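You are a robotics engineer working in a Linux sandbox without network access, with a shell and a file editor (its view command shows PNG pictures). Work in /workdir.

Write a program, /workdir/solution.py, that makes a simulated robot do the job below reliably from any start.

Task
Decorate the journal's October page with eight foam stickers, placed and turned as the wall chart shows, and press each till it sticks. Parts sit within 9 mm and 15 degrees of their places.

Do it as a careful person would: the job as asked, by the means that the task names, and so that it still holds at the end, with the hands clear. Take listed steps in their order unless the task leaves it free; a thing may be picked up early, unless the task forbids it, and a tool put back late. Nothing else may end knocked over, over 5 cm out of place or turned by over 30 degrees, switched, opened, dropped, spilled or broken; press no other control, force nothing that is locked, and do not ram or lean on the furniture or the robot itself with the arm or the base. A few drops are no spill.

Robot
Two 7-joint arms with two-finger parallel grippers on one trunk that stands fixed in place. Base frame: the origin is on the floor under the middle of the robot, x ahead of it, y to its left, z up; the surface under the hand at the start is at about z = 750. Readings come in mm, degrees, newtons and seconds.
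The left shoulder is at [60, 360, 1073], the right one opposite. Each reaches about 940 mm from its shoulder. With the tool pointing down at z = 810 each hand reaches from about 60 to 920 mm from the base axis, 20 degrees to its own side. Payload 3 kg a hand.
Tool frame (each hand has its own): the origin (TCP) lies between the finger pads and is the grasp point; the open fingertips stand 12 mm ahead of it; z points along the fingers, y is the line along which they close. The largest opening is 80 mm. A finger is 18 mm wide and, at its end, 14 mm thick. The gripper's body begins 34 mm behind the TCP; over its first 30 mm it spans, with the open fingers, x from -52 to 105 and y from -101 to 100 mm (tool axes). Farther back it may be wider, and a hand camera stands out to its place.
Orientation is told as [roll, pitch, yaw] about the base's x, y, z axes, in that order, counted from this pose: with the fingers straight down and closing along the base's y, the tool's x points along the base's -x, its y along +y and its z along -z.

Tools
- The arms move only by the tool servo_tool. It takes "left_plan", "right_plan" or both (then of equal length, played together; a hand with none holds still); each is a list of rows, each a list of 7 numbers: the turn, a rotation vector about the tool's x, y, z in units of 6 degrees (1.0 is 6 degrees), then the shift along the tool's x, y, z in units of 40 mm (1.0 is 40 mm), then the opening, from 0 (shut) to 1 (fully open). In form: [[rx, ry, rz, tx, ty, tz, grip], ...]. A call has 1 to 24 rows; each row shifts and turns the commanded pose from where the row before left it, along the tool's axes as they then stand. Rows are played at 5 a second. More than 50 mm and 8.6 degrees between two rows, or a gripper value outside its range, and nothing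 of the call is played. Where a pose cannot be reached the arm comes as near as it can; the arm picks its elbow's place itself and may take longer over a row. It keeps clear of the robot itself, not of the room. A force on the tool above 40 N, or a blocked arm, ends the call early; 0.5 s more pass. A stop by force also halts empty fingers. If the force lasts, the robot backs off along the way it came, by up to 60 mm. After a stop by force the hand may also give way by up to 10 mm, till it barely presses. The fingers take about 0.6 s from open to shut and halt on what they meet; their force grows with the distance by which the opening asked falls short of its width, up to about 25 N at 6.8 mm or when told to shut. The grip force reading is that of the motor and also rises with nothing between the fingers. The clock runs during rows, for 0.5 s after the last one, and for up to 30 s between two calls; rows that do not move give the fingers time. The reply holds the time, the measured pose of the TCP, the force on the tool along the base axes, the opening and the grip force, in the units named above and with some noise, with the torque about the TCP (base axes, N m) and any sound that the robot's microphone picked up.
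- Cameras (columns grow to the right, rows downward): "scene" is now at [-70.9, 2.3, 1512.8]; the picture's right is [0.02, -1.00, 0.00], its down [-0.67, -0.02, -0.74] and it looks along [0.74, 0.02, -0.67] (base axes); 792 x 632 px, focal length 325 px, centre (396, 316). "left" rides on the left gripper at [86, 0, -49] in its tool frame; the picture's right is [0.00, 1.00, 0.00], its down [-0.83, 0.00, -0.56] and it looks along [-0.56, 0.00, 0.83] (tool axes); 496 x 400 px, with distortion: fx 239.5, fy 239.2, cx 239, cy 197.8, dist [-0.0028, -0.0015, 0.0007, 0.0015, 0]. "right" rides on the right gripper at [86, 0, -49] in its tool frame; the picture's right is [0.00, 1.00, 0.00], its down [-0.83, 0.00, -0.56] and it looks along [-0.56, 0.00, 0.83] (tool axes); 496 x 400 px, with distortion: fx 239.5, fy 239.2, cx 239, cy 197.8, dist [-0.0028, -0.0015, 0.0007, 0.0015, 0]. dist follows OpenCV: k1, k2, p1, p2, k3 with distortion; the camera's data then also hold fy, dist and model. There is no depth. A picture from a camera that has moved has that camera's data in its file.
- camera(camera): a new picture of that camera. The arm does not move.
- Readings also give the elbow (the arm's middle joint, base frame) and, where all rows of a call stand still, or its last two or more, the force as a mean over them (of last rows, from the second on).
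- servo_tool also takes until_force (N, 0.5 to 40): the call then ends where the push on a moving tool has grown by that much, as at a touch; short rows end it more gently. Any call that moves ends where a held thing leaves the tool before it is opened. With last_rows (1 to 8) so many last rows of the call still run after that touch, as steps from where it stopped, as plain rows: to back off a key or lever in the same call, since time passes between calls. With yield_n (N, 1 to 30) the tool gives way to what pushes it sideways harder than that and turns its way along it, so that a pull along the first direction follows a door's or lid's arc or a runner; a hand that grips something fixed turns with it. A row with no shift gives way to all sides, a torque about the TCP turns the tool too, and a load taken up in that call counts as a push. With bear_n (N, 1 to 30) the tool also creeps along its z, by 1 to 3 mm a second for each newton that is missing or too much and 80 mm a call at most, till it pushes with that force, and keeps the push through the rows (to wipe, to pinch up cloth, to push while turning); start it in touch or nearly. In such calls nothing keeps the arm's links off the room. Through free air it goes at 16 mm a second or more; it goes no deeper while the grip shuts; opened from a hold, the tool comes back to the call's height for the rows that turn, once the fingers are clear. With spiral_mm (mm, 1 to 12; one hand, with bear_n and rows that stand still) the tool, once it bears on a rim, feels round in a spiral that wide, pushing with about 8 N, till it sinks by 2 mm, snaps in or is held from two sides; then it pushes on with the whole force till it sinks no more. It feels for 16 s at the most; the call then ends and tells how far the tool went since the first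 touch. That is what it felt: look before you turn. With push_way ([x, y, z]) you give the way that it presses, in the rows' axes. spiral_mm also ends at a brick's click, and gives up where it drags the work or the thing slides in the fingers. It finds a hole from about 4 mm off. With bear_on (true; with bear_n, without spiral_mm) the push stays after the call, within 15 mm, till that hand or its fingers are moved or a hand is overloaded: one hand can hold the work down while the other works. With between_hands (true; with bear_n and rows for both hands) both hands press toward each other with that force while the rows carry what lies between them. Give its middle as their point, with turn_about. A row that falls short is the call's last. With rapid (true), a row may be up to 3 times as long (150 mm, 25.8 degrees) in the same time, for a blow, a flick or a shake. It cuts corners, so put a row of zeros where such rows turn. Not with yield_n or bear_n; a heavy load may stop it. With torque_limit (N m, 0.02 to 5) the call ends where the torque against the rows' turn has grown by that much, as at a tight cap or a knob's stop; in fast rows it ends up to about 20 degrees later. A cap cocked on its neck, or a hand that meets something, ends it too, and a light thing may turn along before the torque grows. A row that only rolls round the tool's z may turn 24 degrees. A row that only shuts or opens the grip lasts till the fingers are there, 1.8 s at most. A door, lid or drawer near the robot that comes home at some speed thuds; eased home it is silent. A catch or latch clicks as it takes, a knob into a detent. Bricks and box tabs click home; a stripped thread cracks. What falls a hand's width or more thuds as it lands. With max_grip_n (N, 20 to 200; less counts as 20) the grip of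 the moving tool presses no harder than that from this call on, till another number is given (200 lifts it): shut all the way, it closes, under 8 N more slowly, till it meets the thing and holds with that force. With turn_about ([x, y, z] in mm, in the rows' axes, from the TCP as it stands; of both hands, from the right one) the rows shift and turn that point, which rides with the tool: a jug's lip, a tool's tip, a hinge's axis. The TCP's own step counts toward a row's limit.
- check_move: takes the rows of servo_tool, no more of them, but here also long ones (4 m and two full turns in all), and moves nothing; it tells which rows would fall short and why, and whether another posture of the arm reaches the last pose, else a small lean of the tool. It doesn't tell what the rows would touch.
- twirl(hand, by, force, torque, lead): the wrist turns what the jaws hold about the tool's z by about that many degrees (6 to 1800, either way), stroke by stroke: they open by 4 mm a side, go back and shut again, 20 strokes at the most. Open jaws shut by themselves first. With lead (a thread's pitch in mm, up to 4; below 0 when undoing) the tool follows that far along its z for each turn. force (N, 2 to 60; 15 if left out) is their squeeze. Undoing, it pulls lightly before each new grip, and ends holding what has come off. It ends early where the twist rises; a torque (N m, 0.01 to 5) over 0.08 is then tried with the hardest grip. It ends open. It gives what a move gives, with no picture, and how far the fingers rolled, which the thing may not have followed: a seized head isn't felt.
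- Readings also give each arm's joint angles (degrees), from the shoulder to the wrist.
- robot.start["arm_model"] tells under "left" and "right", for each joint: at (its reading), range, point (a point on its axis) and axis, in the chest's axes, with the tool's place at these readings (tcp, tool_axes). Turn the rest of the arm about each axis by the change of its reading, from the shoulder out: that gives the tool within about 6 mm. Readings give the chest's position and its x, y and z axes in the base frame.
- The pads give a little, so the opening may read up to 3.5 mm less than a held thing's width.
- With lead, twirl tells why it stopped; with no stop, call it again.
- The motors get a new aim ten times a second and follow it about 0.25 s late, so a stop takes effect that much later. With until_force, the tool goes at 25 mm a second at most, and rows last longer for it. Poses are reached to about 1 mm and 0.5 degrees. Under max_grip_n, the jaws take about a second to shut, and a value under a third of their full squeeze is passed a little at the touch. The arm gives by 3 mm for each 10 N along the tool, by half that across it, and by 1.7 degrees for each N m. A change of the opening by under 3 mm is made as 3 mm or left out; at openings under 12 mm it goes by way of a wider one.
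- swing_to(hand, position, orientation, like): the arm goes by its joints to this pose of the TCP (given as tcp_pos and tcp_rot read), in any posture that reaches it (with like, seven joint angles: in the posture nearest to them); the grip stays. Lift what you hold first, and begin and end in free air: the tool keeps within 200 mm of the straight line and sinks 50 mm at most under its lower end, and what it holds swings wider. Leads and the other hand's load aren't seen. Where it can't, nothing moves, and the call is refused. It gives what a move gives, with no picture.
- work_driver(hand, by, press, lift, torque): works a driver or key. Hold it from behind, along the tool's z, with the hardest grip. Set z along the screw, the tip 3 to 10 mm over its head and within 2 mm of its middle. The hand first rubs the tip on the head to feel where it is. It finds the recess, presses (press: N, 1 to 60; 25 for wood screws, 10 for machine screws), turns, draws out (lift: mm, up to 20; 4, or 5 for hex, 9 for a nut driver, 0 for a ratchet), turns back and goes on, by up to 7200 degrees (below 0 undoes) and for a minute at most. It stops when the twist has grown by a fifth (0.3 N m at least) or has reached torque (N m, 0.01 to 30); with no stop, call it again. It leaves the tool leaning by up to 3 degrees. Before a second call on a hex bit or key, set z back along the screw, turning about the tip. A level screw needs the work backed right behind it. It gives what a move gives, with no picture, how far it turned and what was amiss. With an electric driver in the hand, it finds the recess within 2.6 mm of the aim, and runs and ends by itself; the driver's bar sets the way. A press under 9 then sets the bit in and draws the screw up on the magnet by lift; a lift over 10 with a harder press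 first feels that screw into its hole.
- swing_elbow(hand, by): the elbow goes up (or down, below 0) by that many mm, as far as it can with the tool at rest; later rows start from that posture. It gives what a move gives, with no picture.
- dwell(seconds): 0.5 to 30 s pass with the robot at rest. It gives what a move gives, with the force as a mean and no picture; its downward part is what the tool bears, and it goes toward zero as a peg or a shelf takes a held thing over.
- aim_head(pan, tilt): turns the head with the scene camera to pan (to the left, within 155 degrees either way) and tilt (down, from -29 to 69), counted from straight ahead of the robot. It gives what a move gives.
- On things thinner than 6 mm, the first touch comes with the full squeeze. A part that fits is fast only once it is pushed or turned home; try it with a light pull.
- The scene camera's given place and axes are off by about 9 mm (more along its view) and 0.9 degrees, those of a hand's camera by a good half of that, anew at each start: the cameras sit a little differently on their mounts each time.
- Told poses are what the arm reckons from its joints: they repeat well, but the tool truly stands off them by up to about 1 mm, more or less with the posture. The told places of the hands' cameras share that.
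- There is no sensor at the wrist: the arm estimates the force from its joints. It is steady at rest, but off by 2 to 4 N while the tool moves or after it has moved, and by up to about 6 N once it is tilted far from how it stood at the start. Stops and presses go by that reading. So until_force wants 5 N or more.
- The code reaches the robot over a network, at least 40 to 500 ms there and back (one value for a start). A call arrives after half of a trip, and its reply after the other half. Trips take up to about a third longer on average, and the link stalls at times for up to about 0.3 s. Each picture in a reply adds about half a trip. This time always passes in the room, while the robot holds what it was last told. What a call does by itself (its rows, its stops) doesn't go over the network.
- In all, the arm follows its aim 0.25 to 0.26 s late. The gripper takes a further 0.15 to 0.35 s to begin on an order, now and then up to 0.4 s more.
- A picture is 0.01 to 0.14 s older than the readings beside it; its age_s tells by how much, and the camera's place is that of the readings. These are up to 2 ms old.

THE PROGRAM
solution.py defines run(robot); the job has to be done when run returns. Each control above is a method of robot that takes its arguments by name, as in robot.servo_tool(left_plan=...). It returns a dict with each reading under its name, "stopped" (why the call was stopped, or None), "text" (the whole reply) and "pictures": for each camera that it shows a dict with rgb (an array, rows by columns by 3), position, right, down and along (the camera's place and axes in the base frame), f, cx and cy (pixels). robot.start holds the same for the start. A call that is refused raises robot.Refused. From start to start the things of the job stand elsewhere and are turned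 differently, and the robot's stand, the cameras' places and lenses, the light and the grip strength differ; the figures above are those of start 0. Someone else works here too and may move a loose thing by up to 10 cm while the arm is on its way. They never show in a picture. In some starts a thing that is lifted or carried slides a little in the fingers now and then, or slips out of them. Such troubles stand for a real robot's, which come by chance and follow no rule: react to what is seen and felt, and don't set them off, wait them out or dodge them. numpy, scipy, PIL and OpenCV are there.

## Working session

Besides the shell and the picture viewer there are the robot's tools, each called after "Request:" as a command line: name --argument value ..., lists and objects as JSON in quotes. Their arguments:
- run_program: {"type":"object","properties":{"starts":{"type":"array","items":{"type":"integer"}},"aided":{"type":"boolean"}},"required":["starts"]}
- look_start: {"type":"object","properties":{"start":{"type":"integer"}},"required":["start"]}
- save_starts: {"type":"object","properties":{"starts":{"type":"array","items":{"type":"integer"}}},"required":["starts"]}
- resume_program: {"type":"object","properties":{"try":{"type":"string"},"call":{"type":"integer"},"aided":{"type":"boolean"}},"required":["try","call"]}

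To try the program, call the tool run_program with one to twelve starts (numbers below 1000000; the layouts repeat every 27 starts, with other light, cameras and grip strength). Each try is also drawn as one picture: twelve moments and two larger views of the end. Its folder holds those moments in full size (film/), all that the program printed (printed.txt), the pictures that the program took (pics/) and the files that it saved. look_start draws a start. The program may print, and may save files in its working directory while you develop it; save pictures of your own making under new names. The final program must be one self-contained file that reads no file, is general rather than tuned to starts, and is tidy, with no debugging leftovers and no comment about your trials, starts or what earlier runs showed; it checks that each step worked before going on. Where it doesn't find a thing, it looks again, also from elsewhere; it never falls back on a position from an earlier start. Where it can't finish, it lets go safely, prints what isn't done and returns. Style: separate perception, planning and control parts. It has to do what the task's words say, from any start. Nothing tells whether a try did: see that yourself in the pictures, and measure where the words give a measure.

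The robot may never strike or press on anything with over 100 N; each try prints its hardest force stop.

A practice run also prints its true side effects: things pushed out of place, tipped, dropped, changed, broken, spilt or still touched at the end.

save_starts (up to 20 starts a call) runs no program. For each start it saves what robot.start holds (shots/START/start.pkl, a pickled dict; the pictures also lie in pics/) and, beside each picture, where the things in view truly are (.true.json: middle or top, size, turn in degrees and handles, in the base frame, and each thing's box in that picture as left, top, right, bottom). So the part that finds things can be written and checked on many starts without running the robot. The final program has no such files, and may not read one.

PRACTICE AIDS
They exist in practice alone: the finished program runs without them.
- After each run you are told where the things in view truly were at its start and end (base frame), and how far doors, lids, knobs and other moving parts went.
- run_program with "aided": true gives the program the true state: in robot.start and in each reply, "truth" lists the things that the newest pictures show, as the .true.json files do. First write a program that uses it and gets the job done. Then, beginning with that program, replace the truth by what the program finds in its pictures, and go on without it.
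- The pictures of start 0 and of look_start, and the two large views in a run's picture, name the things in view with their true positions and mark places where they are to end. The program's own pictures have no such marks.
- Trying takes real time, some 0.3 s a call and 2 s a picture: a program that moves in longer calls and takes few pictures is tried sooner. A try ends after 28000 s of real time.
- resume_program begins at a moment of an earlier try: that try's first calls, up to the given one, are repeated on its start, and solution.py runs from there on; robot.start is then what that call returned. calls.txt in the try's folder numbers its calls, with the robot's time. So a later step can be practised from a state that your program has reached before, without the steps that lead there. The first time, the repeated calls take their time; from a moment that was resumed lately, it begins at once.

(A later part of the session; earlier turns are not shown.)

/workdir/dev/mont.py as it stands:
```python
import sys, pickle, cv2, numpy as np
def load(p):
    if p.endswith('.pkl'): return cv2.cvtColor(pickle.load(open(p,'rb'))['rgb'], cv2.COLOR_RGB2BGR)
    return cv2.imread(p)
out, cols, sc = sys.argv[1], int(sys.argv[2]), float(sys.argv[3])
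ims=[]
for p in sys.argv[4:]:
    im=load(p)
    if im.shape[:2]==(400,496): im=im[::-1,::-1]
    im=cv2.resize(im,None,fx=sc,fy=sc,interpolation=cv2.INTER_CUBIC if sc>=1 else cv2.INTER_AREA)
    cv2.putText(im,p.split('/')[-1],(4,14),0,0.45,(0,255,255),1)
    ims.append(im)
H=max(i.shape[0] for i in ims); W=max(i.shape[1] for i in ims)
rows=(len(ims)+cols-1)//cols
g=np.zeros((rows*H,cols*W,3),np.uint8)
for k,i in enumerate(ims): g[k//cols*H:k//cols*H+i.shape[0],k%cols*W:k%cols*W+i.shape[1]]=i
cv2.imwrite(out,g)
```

```bash
cd /workdir && for s in 0 44 5; do echo "#### $s"; sed -e 's/np.float64//g' -e 's/  */ /g' runs/017_start$s/press.txt | cut -c1-170; done; awk 'NR%9==0' runs/017_start0/bias.txt
```

```text
#### 0
===== donut off [1.37 0.04] rel (79.9 -4.7 4.0 -0.0)
 nudge -1 z 772.0 771.5 df [-0.1 -1. 0.8] page@ [ 0.2 -0.2] -0.0 rel [-3.8 0.5] -2.4
 nudge +1 z 771.0 771.1 df [1.9 0.7 0.4] page@ [ 0. -0.] -0.1 rel [ 3.9 -0.1] -2.6
PRESS 14 9.1 11.2 13.4 |13.3 z 773.2 depth 8.9 page@ [-0. 0.] 0.0 rel [-0.1 0. ] -0.0
 nudge -1 z 770.8 770.8 df [ 0.3 -0.9 -0.3] page@ [-0.3 0. ] -0.0 rel [-3. 0.4] -2.9
 nudge +1 z 771.7 771.6 df [ 0.4 0.9 -0.5] page@ [-0. -0.] -0.1 rel [ 3.7 -0. ] -1.5
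PRESS 14 10.0 12.2 12.0 12.3 13.1 |13.1 z 772.6 depth 10.1 page@ [ 0.4 -0.4] 0.0 rel [ 0.6 -0.5] -0.3
 nudge -1 z 770.9 770.9 df [-0.5 -1. 2.1] page@ [0.1 0. ] 0.0 rel [-2.6 0.1] -3.5
 nudge +1 z 772.0 771.5 df [ 0.5 1.7 -1.5] page@ [-0. 0.4] 0.0 rel [ 2.8 -0.2] -1.6
LIFT held True open 20.1 sq 15.4
 z771.7 fz0.2 sq3.3 {'donu': (761.0, 0)} 
 z774.0 fz0.0 sq3.4 {'donu': (763.0, 0)} 
 z776.2 fz-0.3 sq3.4 {'donu': (765.0, 0)} 
 z778.4 fz-0.3 sq2.8 {'donu': (767.0, 0)} 
 page@ [-0.1 -0.5] 0.0 rel [-0.3 -1.8] -5.1
 nudge -1 z 771.4 771.3 df [ 1.5 1.1 -0.9] page@ [-0.1 0.3] -0.0 rel [-1.9 0.2] -1.1
 nudge +1 z 771.0 771.3 df [-0.6 0. 0.2] page@ [0.1 0.2] 0.1 rel [ 2.5 -0.3] -0.3
===== cupcake off [0.54 0.35] rel (-77.7 46.5 4.0 -0.3)
 nudge +1 z 771.4 771.1 df [ 1.8 -0.3 -0.8] page@ [ 0.1 -0.6] 0.0 rel [ 3.2 -0.1] -1.5
 nudge -1 z 770.9 771.5 df [ 0.1 0.8 -1.8] page@ [0.1 0. ] -0.0 rel [-2.2 0.2] -1.0
PRESS 6 5.0 |5.0 z 773.3 depth 4.1 page@ [-0.3 -0.3] 0.0 rel [-0.1 0.2] -0.3
 nudge +1 z 771.6 771.5 df [-1.2 -1.6 -1. ] page@ [0.5 0.2] 0.1 rel [ 2.4 -0. ] -1.1
 nudge -1 z 771.3 771.3 df [-0.5 -0.6 -0.2] page@ [ 0.1 -0.2] -0.0 rel [-1.9 0.1] -2.5
PRESS 9 8.4 |8.4 z 773.6 depth 4.8 page@ [0.1 0.3] -0.0 rel [ 0.1 -0.1] 0.2
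 nudge +1 z 771.9 771.5 df [ 0.3 0.1 -1.5] page@ [0. 0.1] 0.0 rel [3. 0.2] -0.6
 nudge -1 z 771.4 771.1 df [ 0.3 -0.9 1.4] page@ [ 0. -0.] 0.0 rel [-1.9 0.1] -2.4
PRESS 14 14.1 |14.0 z 773.2 depth 6.1 page@ [-0.1 -0. ] -0.0 rel [ 0. -0.1] 0.0
 nudge +1 z 770.9 770.9 df [ 0.2 -0.8 0.5] page@ [ 0.7 -0.2] 0.1 rel [3.1 0. ] -0.8
 nudge -1 z 770.8 770.8 df [ 1.5 0.5 -0.2] page@ [0. 0.] -0.1 rel [-0.8 -0.1] -0.6
LIFT held True open 27.2 sq 4.3
 z772.2 fz-0.1 sq4.2 {'donu': (759.0, 0), 'cupc': (761.0, 0)} 
 z774.3 fz-0.2 sq4.1 {'donu': (759.0, 0), 'cupc': (763.0, 0)} 
 z775.8 fz0.2 sq4.5 {'donu': (759.0, 0), 'cupc': (765.0, 0)} 
 z778.6 fz-0.3 sq4.0 {'donu': (759.0, 0), 'cupc': (767.0, 0)} 
 page@ [-0. 0.2] 0.0 rel [ 1.1 -0.3] -0.1
 nudge +1 z 771.2 771.4 df [-1.4 -1.6 -0. ] page@ [-0.3 -0.4] 0.1 rel [3.6 0.3] -0.5
 nudge -1 z 771.3 771.9 df [ 2.4 -0.3 0.2] page@ [0.2 0.2] -0.1 rel [-1.7 0.1] -1.9
===== cheesecake off [0.41 2.85] rel (-80.3 1.3 4.0 -2.9)
 nudge -1 z 772.0 771.7 df [ 0.7 0.8 -0.1] page@ [-0.2 0.3] -0.1 rel [-2.3 -0.1] -4.2
 nudge +1 z 771.5 771.6 df [-1.1 0.7 -0.1] page@ [ 0. -0.1] 0.1 rel [ 4.1 -0. ] -5.5
PRESS 14 13.5 |13.7 z 773.4 depth 6.3 page@ [ 0.3 -0.2] 0.0 rel [-0.1 -0.1] 0.2
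 nudge -1 z 770.8 771.0 df [ 2.2 -0.9 -2.5] page@ [-0.3 0.1] -0.1 rel [ 0. -0.2] 0.0
 nudge +1 z 771.1 770.4 df [-0.4 -0.8 1.8] page@ [ 1.8 -0. ] 0.3 rel [ 1.9 -0. ] -2.8
LIFT held True open 18.4 sq 4.2
 z771.5 fz-0.1 sq4.2 {'donu': (759.0, 0), 'cupc': (759.0, 0), 'chee': (762.0, 2)} 
 z773.7 fz0.3 sq4.5 {'donu': (759.0, 0), 'cupc': (759.0, 0), 'chee': (764.0, 2)} 
 z775.7 fz-0.7 sq4.4 {'donu': (759.0, 0), 'cupc': (759.0, 0), 'chee': (766.0, 2)} 
 z778.2 fz-1.0 sq4.5 {'donu': (759.0, 0), 'cupc': (759.0, 0), 'chee': (768.0, 2)} 
 page@ [-0. -0.2] 0.0 rel [-0.5 1.1] -23.5
 nudge -1 z 771.6 771.4 df [-0.8 -0.4 1.4] page@ [-0. 0.] -0.0 rel [-0. 0.] -0.2
 nudge +1 z 771.2 771.0 df [-1. 0.7 0.4] page@ [0. 0.2] -0.0 rel [ 2.3 -0.4] -4.1
#### 44
===== donut off [3.19 1.25] rel (81.5 -3.5 4.0 -1.3)
 nudge +1 z 771.3 770.7 df [-0.4 -0.9 -0.4] page@ [-0. 0.3] -0.0 rel [ 4.1 -0.2] -1.6
 nudge -1 z 771.4 771.6 df [ 0.4 -1.2 -3.2] page@ [ 0. -0.2] 0.0 rel [-3.3 0.4] -2.2
PRESS 14 10.6 12.6 12.5 13.3 |14.4 z 773.7 depth 8.5 page@ [ 0.6 -0.1] 0.0 rel [ 0.4 -0.1] 0.0
 nudge +1 z 771.0 770.7 df [-2.1 0.4 -2.1] page@ [2.9 0.5] 0.6 rel [-0. -0.] -0.2
 nudge -1 z 771.7 771.7 df [ 0.9 0.4 -0.6] page@ [-2.8 -0.2] -0.5 rel [-0. 0.1] 0.0
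PRESS 14 9.9 12.0 12.0 13.4 |13.4 z 773.6 depth 9.2 page@ [0.1 0. ] 0.0 rel [ 0.5 -0.4] 0.1
 nudge +1 z 771.1 771.3 df [-0.5 -0.1 1. ] page@ [3.2 0.3] 0.6 rel [0. 0.] 0.1
 nudge -1 z 771.9 771.7 df [ 2.2 -2.3 0.3] page@ [-2.2 0.2] -0.4 rel [-0. 0.] -0.2
LIFT held True open 23.5 sq 6.6
 z772.2 fz0.4 sq6.2 {'donu': (761.0, 0)} 
 z774.1 fz-0.9 sq5.8 {'donu': (763.0, 0)} 
 z775.7 fz-2.0 sq6.3 {'donu': (765.0, 0)} 
 z777.7 fz-1.8 sq5.8 {'donu': (767.0, 0)} 
 page@ [-0.1 0. ] 0.0 rel [ 0. -2.8] -8.2
 nudge +1 z 771.9 771.3 df [-0.2 0.6 -0.4] page@ [0.5 0.1] -0.0 rel [ 2.8 -0.1] -1.2
 nudge -1 z 771.4 771.5 df [0.9 0.4 0.4] page@ [-0.4 -0.1] 0.0 rel [-0.7 0. ] -1.0
===== cupcake off [1.14 1.67] rel (-77.4 46.0 4.0 1.7)
FAIL ~~~~~~~^^
 File "solution.py", line 1699, in measure
 s = k.pattern.search(v, desk.places[k], 20, 40); desk.places[k] = s.place
 ^^^^^^^
AttributeError: 'NoneType' object has no attribute 'place'

===== cheesecake off [2.02 0.04] rel (-80.5 -0.4 4.0 -0.0)
 nudge +1 z 771.7 771.6 df [ 0.6 0.3 -1.9] page@ [-0.1 0.2] 0.0 rel [ 3.7 -0.4] -3.4
 nudge -1 z 771.3 771.3 df [-0.3 0.6 -1.3] page@ [-0.1 -0.1] -0.0 rel [-3. 0.2] -3.6
PRESS 14 12.8 12.9 12.9 15.5 |15.5 z 773.7 depth 7.5 page@ [0.3 0.1] 0.0 rel [-0. -0.1] -0.1
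 nudge +1 z 771.3 771.4 df [-1.4 1.1 0.3] page@ [ 0.1 -0.2] -0.0 rel [ 3.7 -0.4] -3.2
 nudge -1 z 770.8 770.7 df [-0.6 -0.3 0.1] page@ [ 0. -0.1] 0.0 rel [-1.7 0.3] -2.9
LIFT held True open 19.4 sq 6.5
 z771.0 fz-2.8 sq6.6 {'donu': (759.0, 0), 'cupc': (759.0, 0), 'chee': (760.0, 0)} 
 z773.1 fz-3.0 sq6.1 {'donu': (759.0, 0), 'cupc': (759.0, 0), 'chee': (762.0, 0)} 
 z775.4 fz-4.2 sq6.7 {'donu': (759.0, 0), 'cupc': (759.0, 0), 'chee': (764.0, 0)} 
 z777.6 fz-3.8 sq6.3 {'donu': (759.0, 0), 'cupc': (759.0, 0), 'chee': (767.0, 0)} 
 page@ [-0.2 0.1] -0.1 rel [ 0.8 -0.3] -1.2
 nudge +1 z 771.8 772.2 df [-0.1 0.5 0.4] page@ [-0. -0.] 0.0 rel [ 2.9 -0.2] -4.0
 nudge -1 z 771.4 771.2 df [ 0.9 -0.6 -2. ] page@ [-0.2 0.1] -0.0 rel [-0.3 -0.1] 0.1
#### 5
===== donut off [0.99 0.92] rel (81.1 -5.7 4.0 -0.9)
 nudge -1 z 770.8 770.8 df [-0.3 0.2 -1.9] page@ [-0.2 0. ] -0.0 rel [-4. 0.6] -2.5
 nudge +1 z 770.9 770.6 df [ 0.6 -0.3 0.8] page@ [-0.2 0. ] -0.0 rel [ 3.5 -0.3] -2.0
PRESS 14 9.4 13.7 |13.5 z 773.9 depth 7.4 page@ [ 0.1 -0.2] 0.1 rel [ 0.1 -0.1] 0.1
 nudge -1 z 771.1 771.0 df [ 0.4 -1. 0.5] page@ [-3.4 0.2] -0.6 rel [-0. 0.1] 0.3
 nudge +1 z 770.5 770.5 df [-0.8 -0.7 0.3] page@ [2.5 0.4] 0.5 rel [0.6 0. ] -0.8
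LIFT held True open 22.1 sq 7.8
 z772.1 fz-1.0 sq7.4 {'donu': (761.0, 0)} 
 z774.2 fz0.2 sq8.0 {} 
 z776.3 fz-0.8 sq7.6 {} 
 z778.8 fz-0.4 sq7.7 {'donu': (768.0, 0)} 
 page@ [ 1.1 -0.3] 0.1 rel [ 0.3 -3.1] -14.5
 nudge -1 z 771.6 771.6 df [ 0.3 1.2 -0.2] page@ [-0.2 -0.2] -0.0 rel [-1.9 0.2] -1.2
 nudge +1 z 771.3 771.9 df [0.7 0.4 1.3] page@ [-0. 0.2] -0.0 rel [ 2.1 -0.1] -0.9
===== cupcake off [1.10 1.13] rel (-77.7 48.1 4.0 -1.1)
 nudge +1 z 771.0 771.1 df [ 1.2 -1.4 0.6] page@ [0.4 0.1] -0.0 rel [ 2.6 -0. ] -1.1
 nudge -1 z 772.1 771.5 df [-0.4 -0.2 1.8] page@ [ 0. -0.2] 0.0 rel [-3.5 0.4] -1.3
PRESS 14 14.0 |13.9 z 773.8 depth 6.0 page@ [ 0. -0.] 0.0 rel [-0.1 0.3] -0.6
 nudge +1 z 771.4 771.6 df [-0.8 -0.3 0.5] page@ [0.2 0.1] -0.0 rel [ 1.7 -0.1] -0.8
 nudge -1 z 771.3 771.4 df [-0.3 -0.4 -1.4] page@ [ 0. -0.1] 0.0 rel [-3.1 0.4] -2.0
PRESS 14 14.5 |14.7 z 774.0 depth 5.7 page@ [0. 0.] -0.0 rel [0.1 0.1] -0.4
 nudge +1 z 771.5 771.6 df [-0.4 -0.1 -0.3] page@ [-0. -0.1] -0.0 rel [ 2.6 -0. ] -0.9
 nudge -1 z 771.8 771.6 df [-0.5 1. 0. ] page@ [ 0.1 -0.1] 0.1 rel [-2.4 0.3] -2.8
LIFT held True open 23.7 sq 8.2
 z772.0 fz-0.5 sq8.4 {'donu': (759.0, 0), 'cupc': (760.0, 0)} 
 z774.2 fz-0.8 sq8.1 {'donu': (759.0, 0), 'cupc': (763.0, 0)} 
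 z775.8 fz-1.4 sq7.9 {'donu': (759.0, 0), 'cupc': (765.0, 0)} 
 z778.1 fz0.3 sq8.3 {'donu': (759.0, 0), 'cupc': (767.0, 0)} 
 page@ [-0.1 0.2] -0.1 rel [ 0.3 -5. ] -8.0
 nudge +1 z 771.7 771.4 df [1. 0.8 0.8] page@ [ 0.2 -0.3] -0.0 rel [2.8 0.1] -0.4
 nudge -1 z 771.3 771.2 df [-0.3 1. 0.1] page@ [-0.3 0.6] 0.0 rel [-1.4 -0.1] -0.2
===== cheesecake off [1.14 0.60] rel (-81.1 0.6 4.0 -0.6)
 nudge -1 z 771.4 771.0 df [ 0.4 -0.2 0.1] page@ [-0.1 -0.4] -0.0 rel [-2.4 0. ] -4.4
 nudge +1 z 771.6 771.5 df [-0.3 -0.7 -1. ] page@ [0.2 0.1] 0.0 rel [ 3.1 -0.4] -2.3
PRESS 6 5.3 |5.3 z 774.2 depth 3.4 page@ [-0.1 -0.2] 0.0 rel [-0.1 -0. ] 0.0
 nudge -1 z 772.1 771.8 df [-0.8 0.8 1. ] page@ [-0.1 0.2] -0.0 rel [-1.9 0.3] -3.5
 nudge +1 z 771.6 771.8 df [-0.6 -0. -0.6] page@ [ 0.2 -0.1] 0.0 rel [ 2.5 -0.5] -2.1
PRESS 9 8.7 |8.6 z 774.0 depth 4.1 page@ [-0. -0.1] -0.0 rel [ 0.1 -0. ] -0.1
 nudge -1 z 771.8 771.5 df [-0.1 -0.6 -1.1] page@ [-0. 0.] 0.0 rel [-0. 0.] -0.0
 nudge +1 z 771.0 771.3 df [ 0.3 -0.6 -1.8] page@ [-0.1 0.1] -0.0 rel [ 2. -0.4] -2.1
PRESS 14 12.4 15.1 |14.9 z 774.0 depth 6.5 page@ [ 0.2 -0.2] -0.0 rel [ 0. -0.1] 0.0
 nudge -1 z 771.0 770.7 df [ 0.3 -1.4 -0.4] page@ [ 0.3 -0.1] 0.1 rel [-0.1 0.1] -0.3
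 nudge +1 z 771.7 771.6 df [-1.3 0.4 -0.1] page@ [ 0.2 -0. ] 0.1 rel [ 3.3 -0.3] -4.4
LIFT held True open 18.2 sq 5.6
 z772.4 fz0.5 sq5.2 {'donu': (759.0, 0), 'cupc': (759.0, 0), 'chee': (761.0, 0)} 
 z774.5 fz-0.8 sq5.4 {'donu': (759.0, 0), 'cupc': (759.0, 0), 'chee': (763.0, 0)} 
 z776.6 fz-1.2 sq5.7 {'donu': (759.0, 0), 'cupc': (759.0, 0), 'chee': (765.0, 0)} 
 z778.8 fz-0.6 sq5.3 {'donu': (759.0, 0), 'cupc': (759.0, 0), 'chee': (767.0, 0)} 
 page@ [ 0.2 -0.4] 0.0 rel [ 1.6 -1.1] -7.7
 nudge -1 z 772.1 772.2 df [0.5 0.5 0.6] page@ [0.1 0.3] -0.1 rel [ 0.2 -0.1] 0.2
 nudge +1 z 771.4 771.6 df [ 0.6 -0.6 0.5] page@ [ 1.1 -0.1] 0.2 rel [ 2.6 -0.4] -3.3
left [0.14, -0.71, -0.5] [654.0, 180.0, 1064.0, 0.0, 10.0]
left [0.08, -0.75, -0.44] [600.0, 212.0, 853.0, -93.0, 0.0]
left [-0.41, -0.6, -0.79] [645.0, 224.0, 880.0, -90.0, -0.0]
left [0.2, -0.89, -0.55] [645.0, 224.0, 880.0, -90.0, 0.0]
left [0.07, -0.54, -0.54] [565.0, 248.0, 880.0, -90.0, 0.0]
left [-0.2, -0.66, -0.62] [534.0, 277.0, 772.0, -90.0, -0.0]
right [0.07, 0.96, 0.67] [582.0, 241.0, 850.0, 156.0, 5.0]
left [0.07, -0.9, -0.67] [530.0, 231.0, 771.0, -90.0, 0.0]
```

```bash
cd /workdir && ls runs/017_start0/pics | sed -n '7,40p' | tr '\n' ' '; python3 dev/mont.py view/m.png 2 1.6 runs/017_start0/pics/011_left.png runs/017_start0/pics/012_left.png 2>&1 | tail -1
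```

```text
006_left.json 006_left.png 009_left.json 009_left.png 011_left.json 011_left.png 013_left.json 013_left.png 017_left.json 017_left.png 019_left.json 019_left.png 023_left.json 023_left.png 025_left.json 025_left.png 027_left.json 027_left.png 032_right.json 032_right.png 035_right.json 035_right.png 037_right.json 037_right.png 039_right.json 039_right.png 041_right.json 041_right.png 044_right.json 044_right.png 050_right.json 050_right.png 058_left.json 058_left.png AttributeError: 'NoneType' object has no attribute 'shape'
```

```bash
cd /workdir && python3 dev/mont.py view/m.png 2 1.6 runs/017_start0/pics/017_left.png runs/017_start0/pics/$(ls runs/017_start0/pics | grep left.png | tail -1) 2>&1 | tail -1
```

```text
(no output)
```

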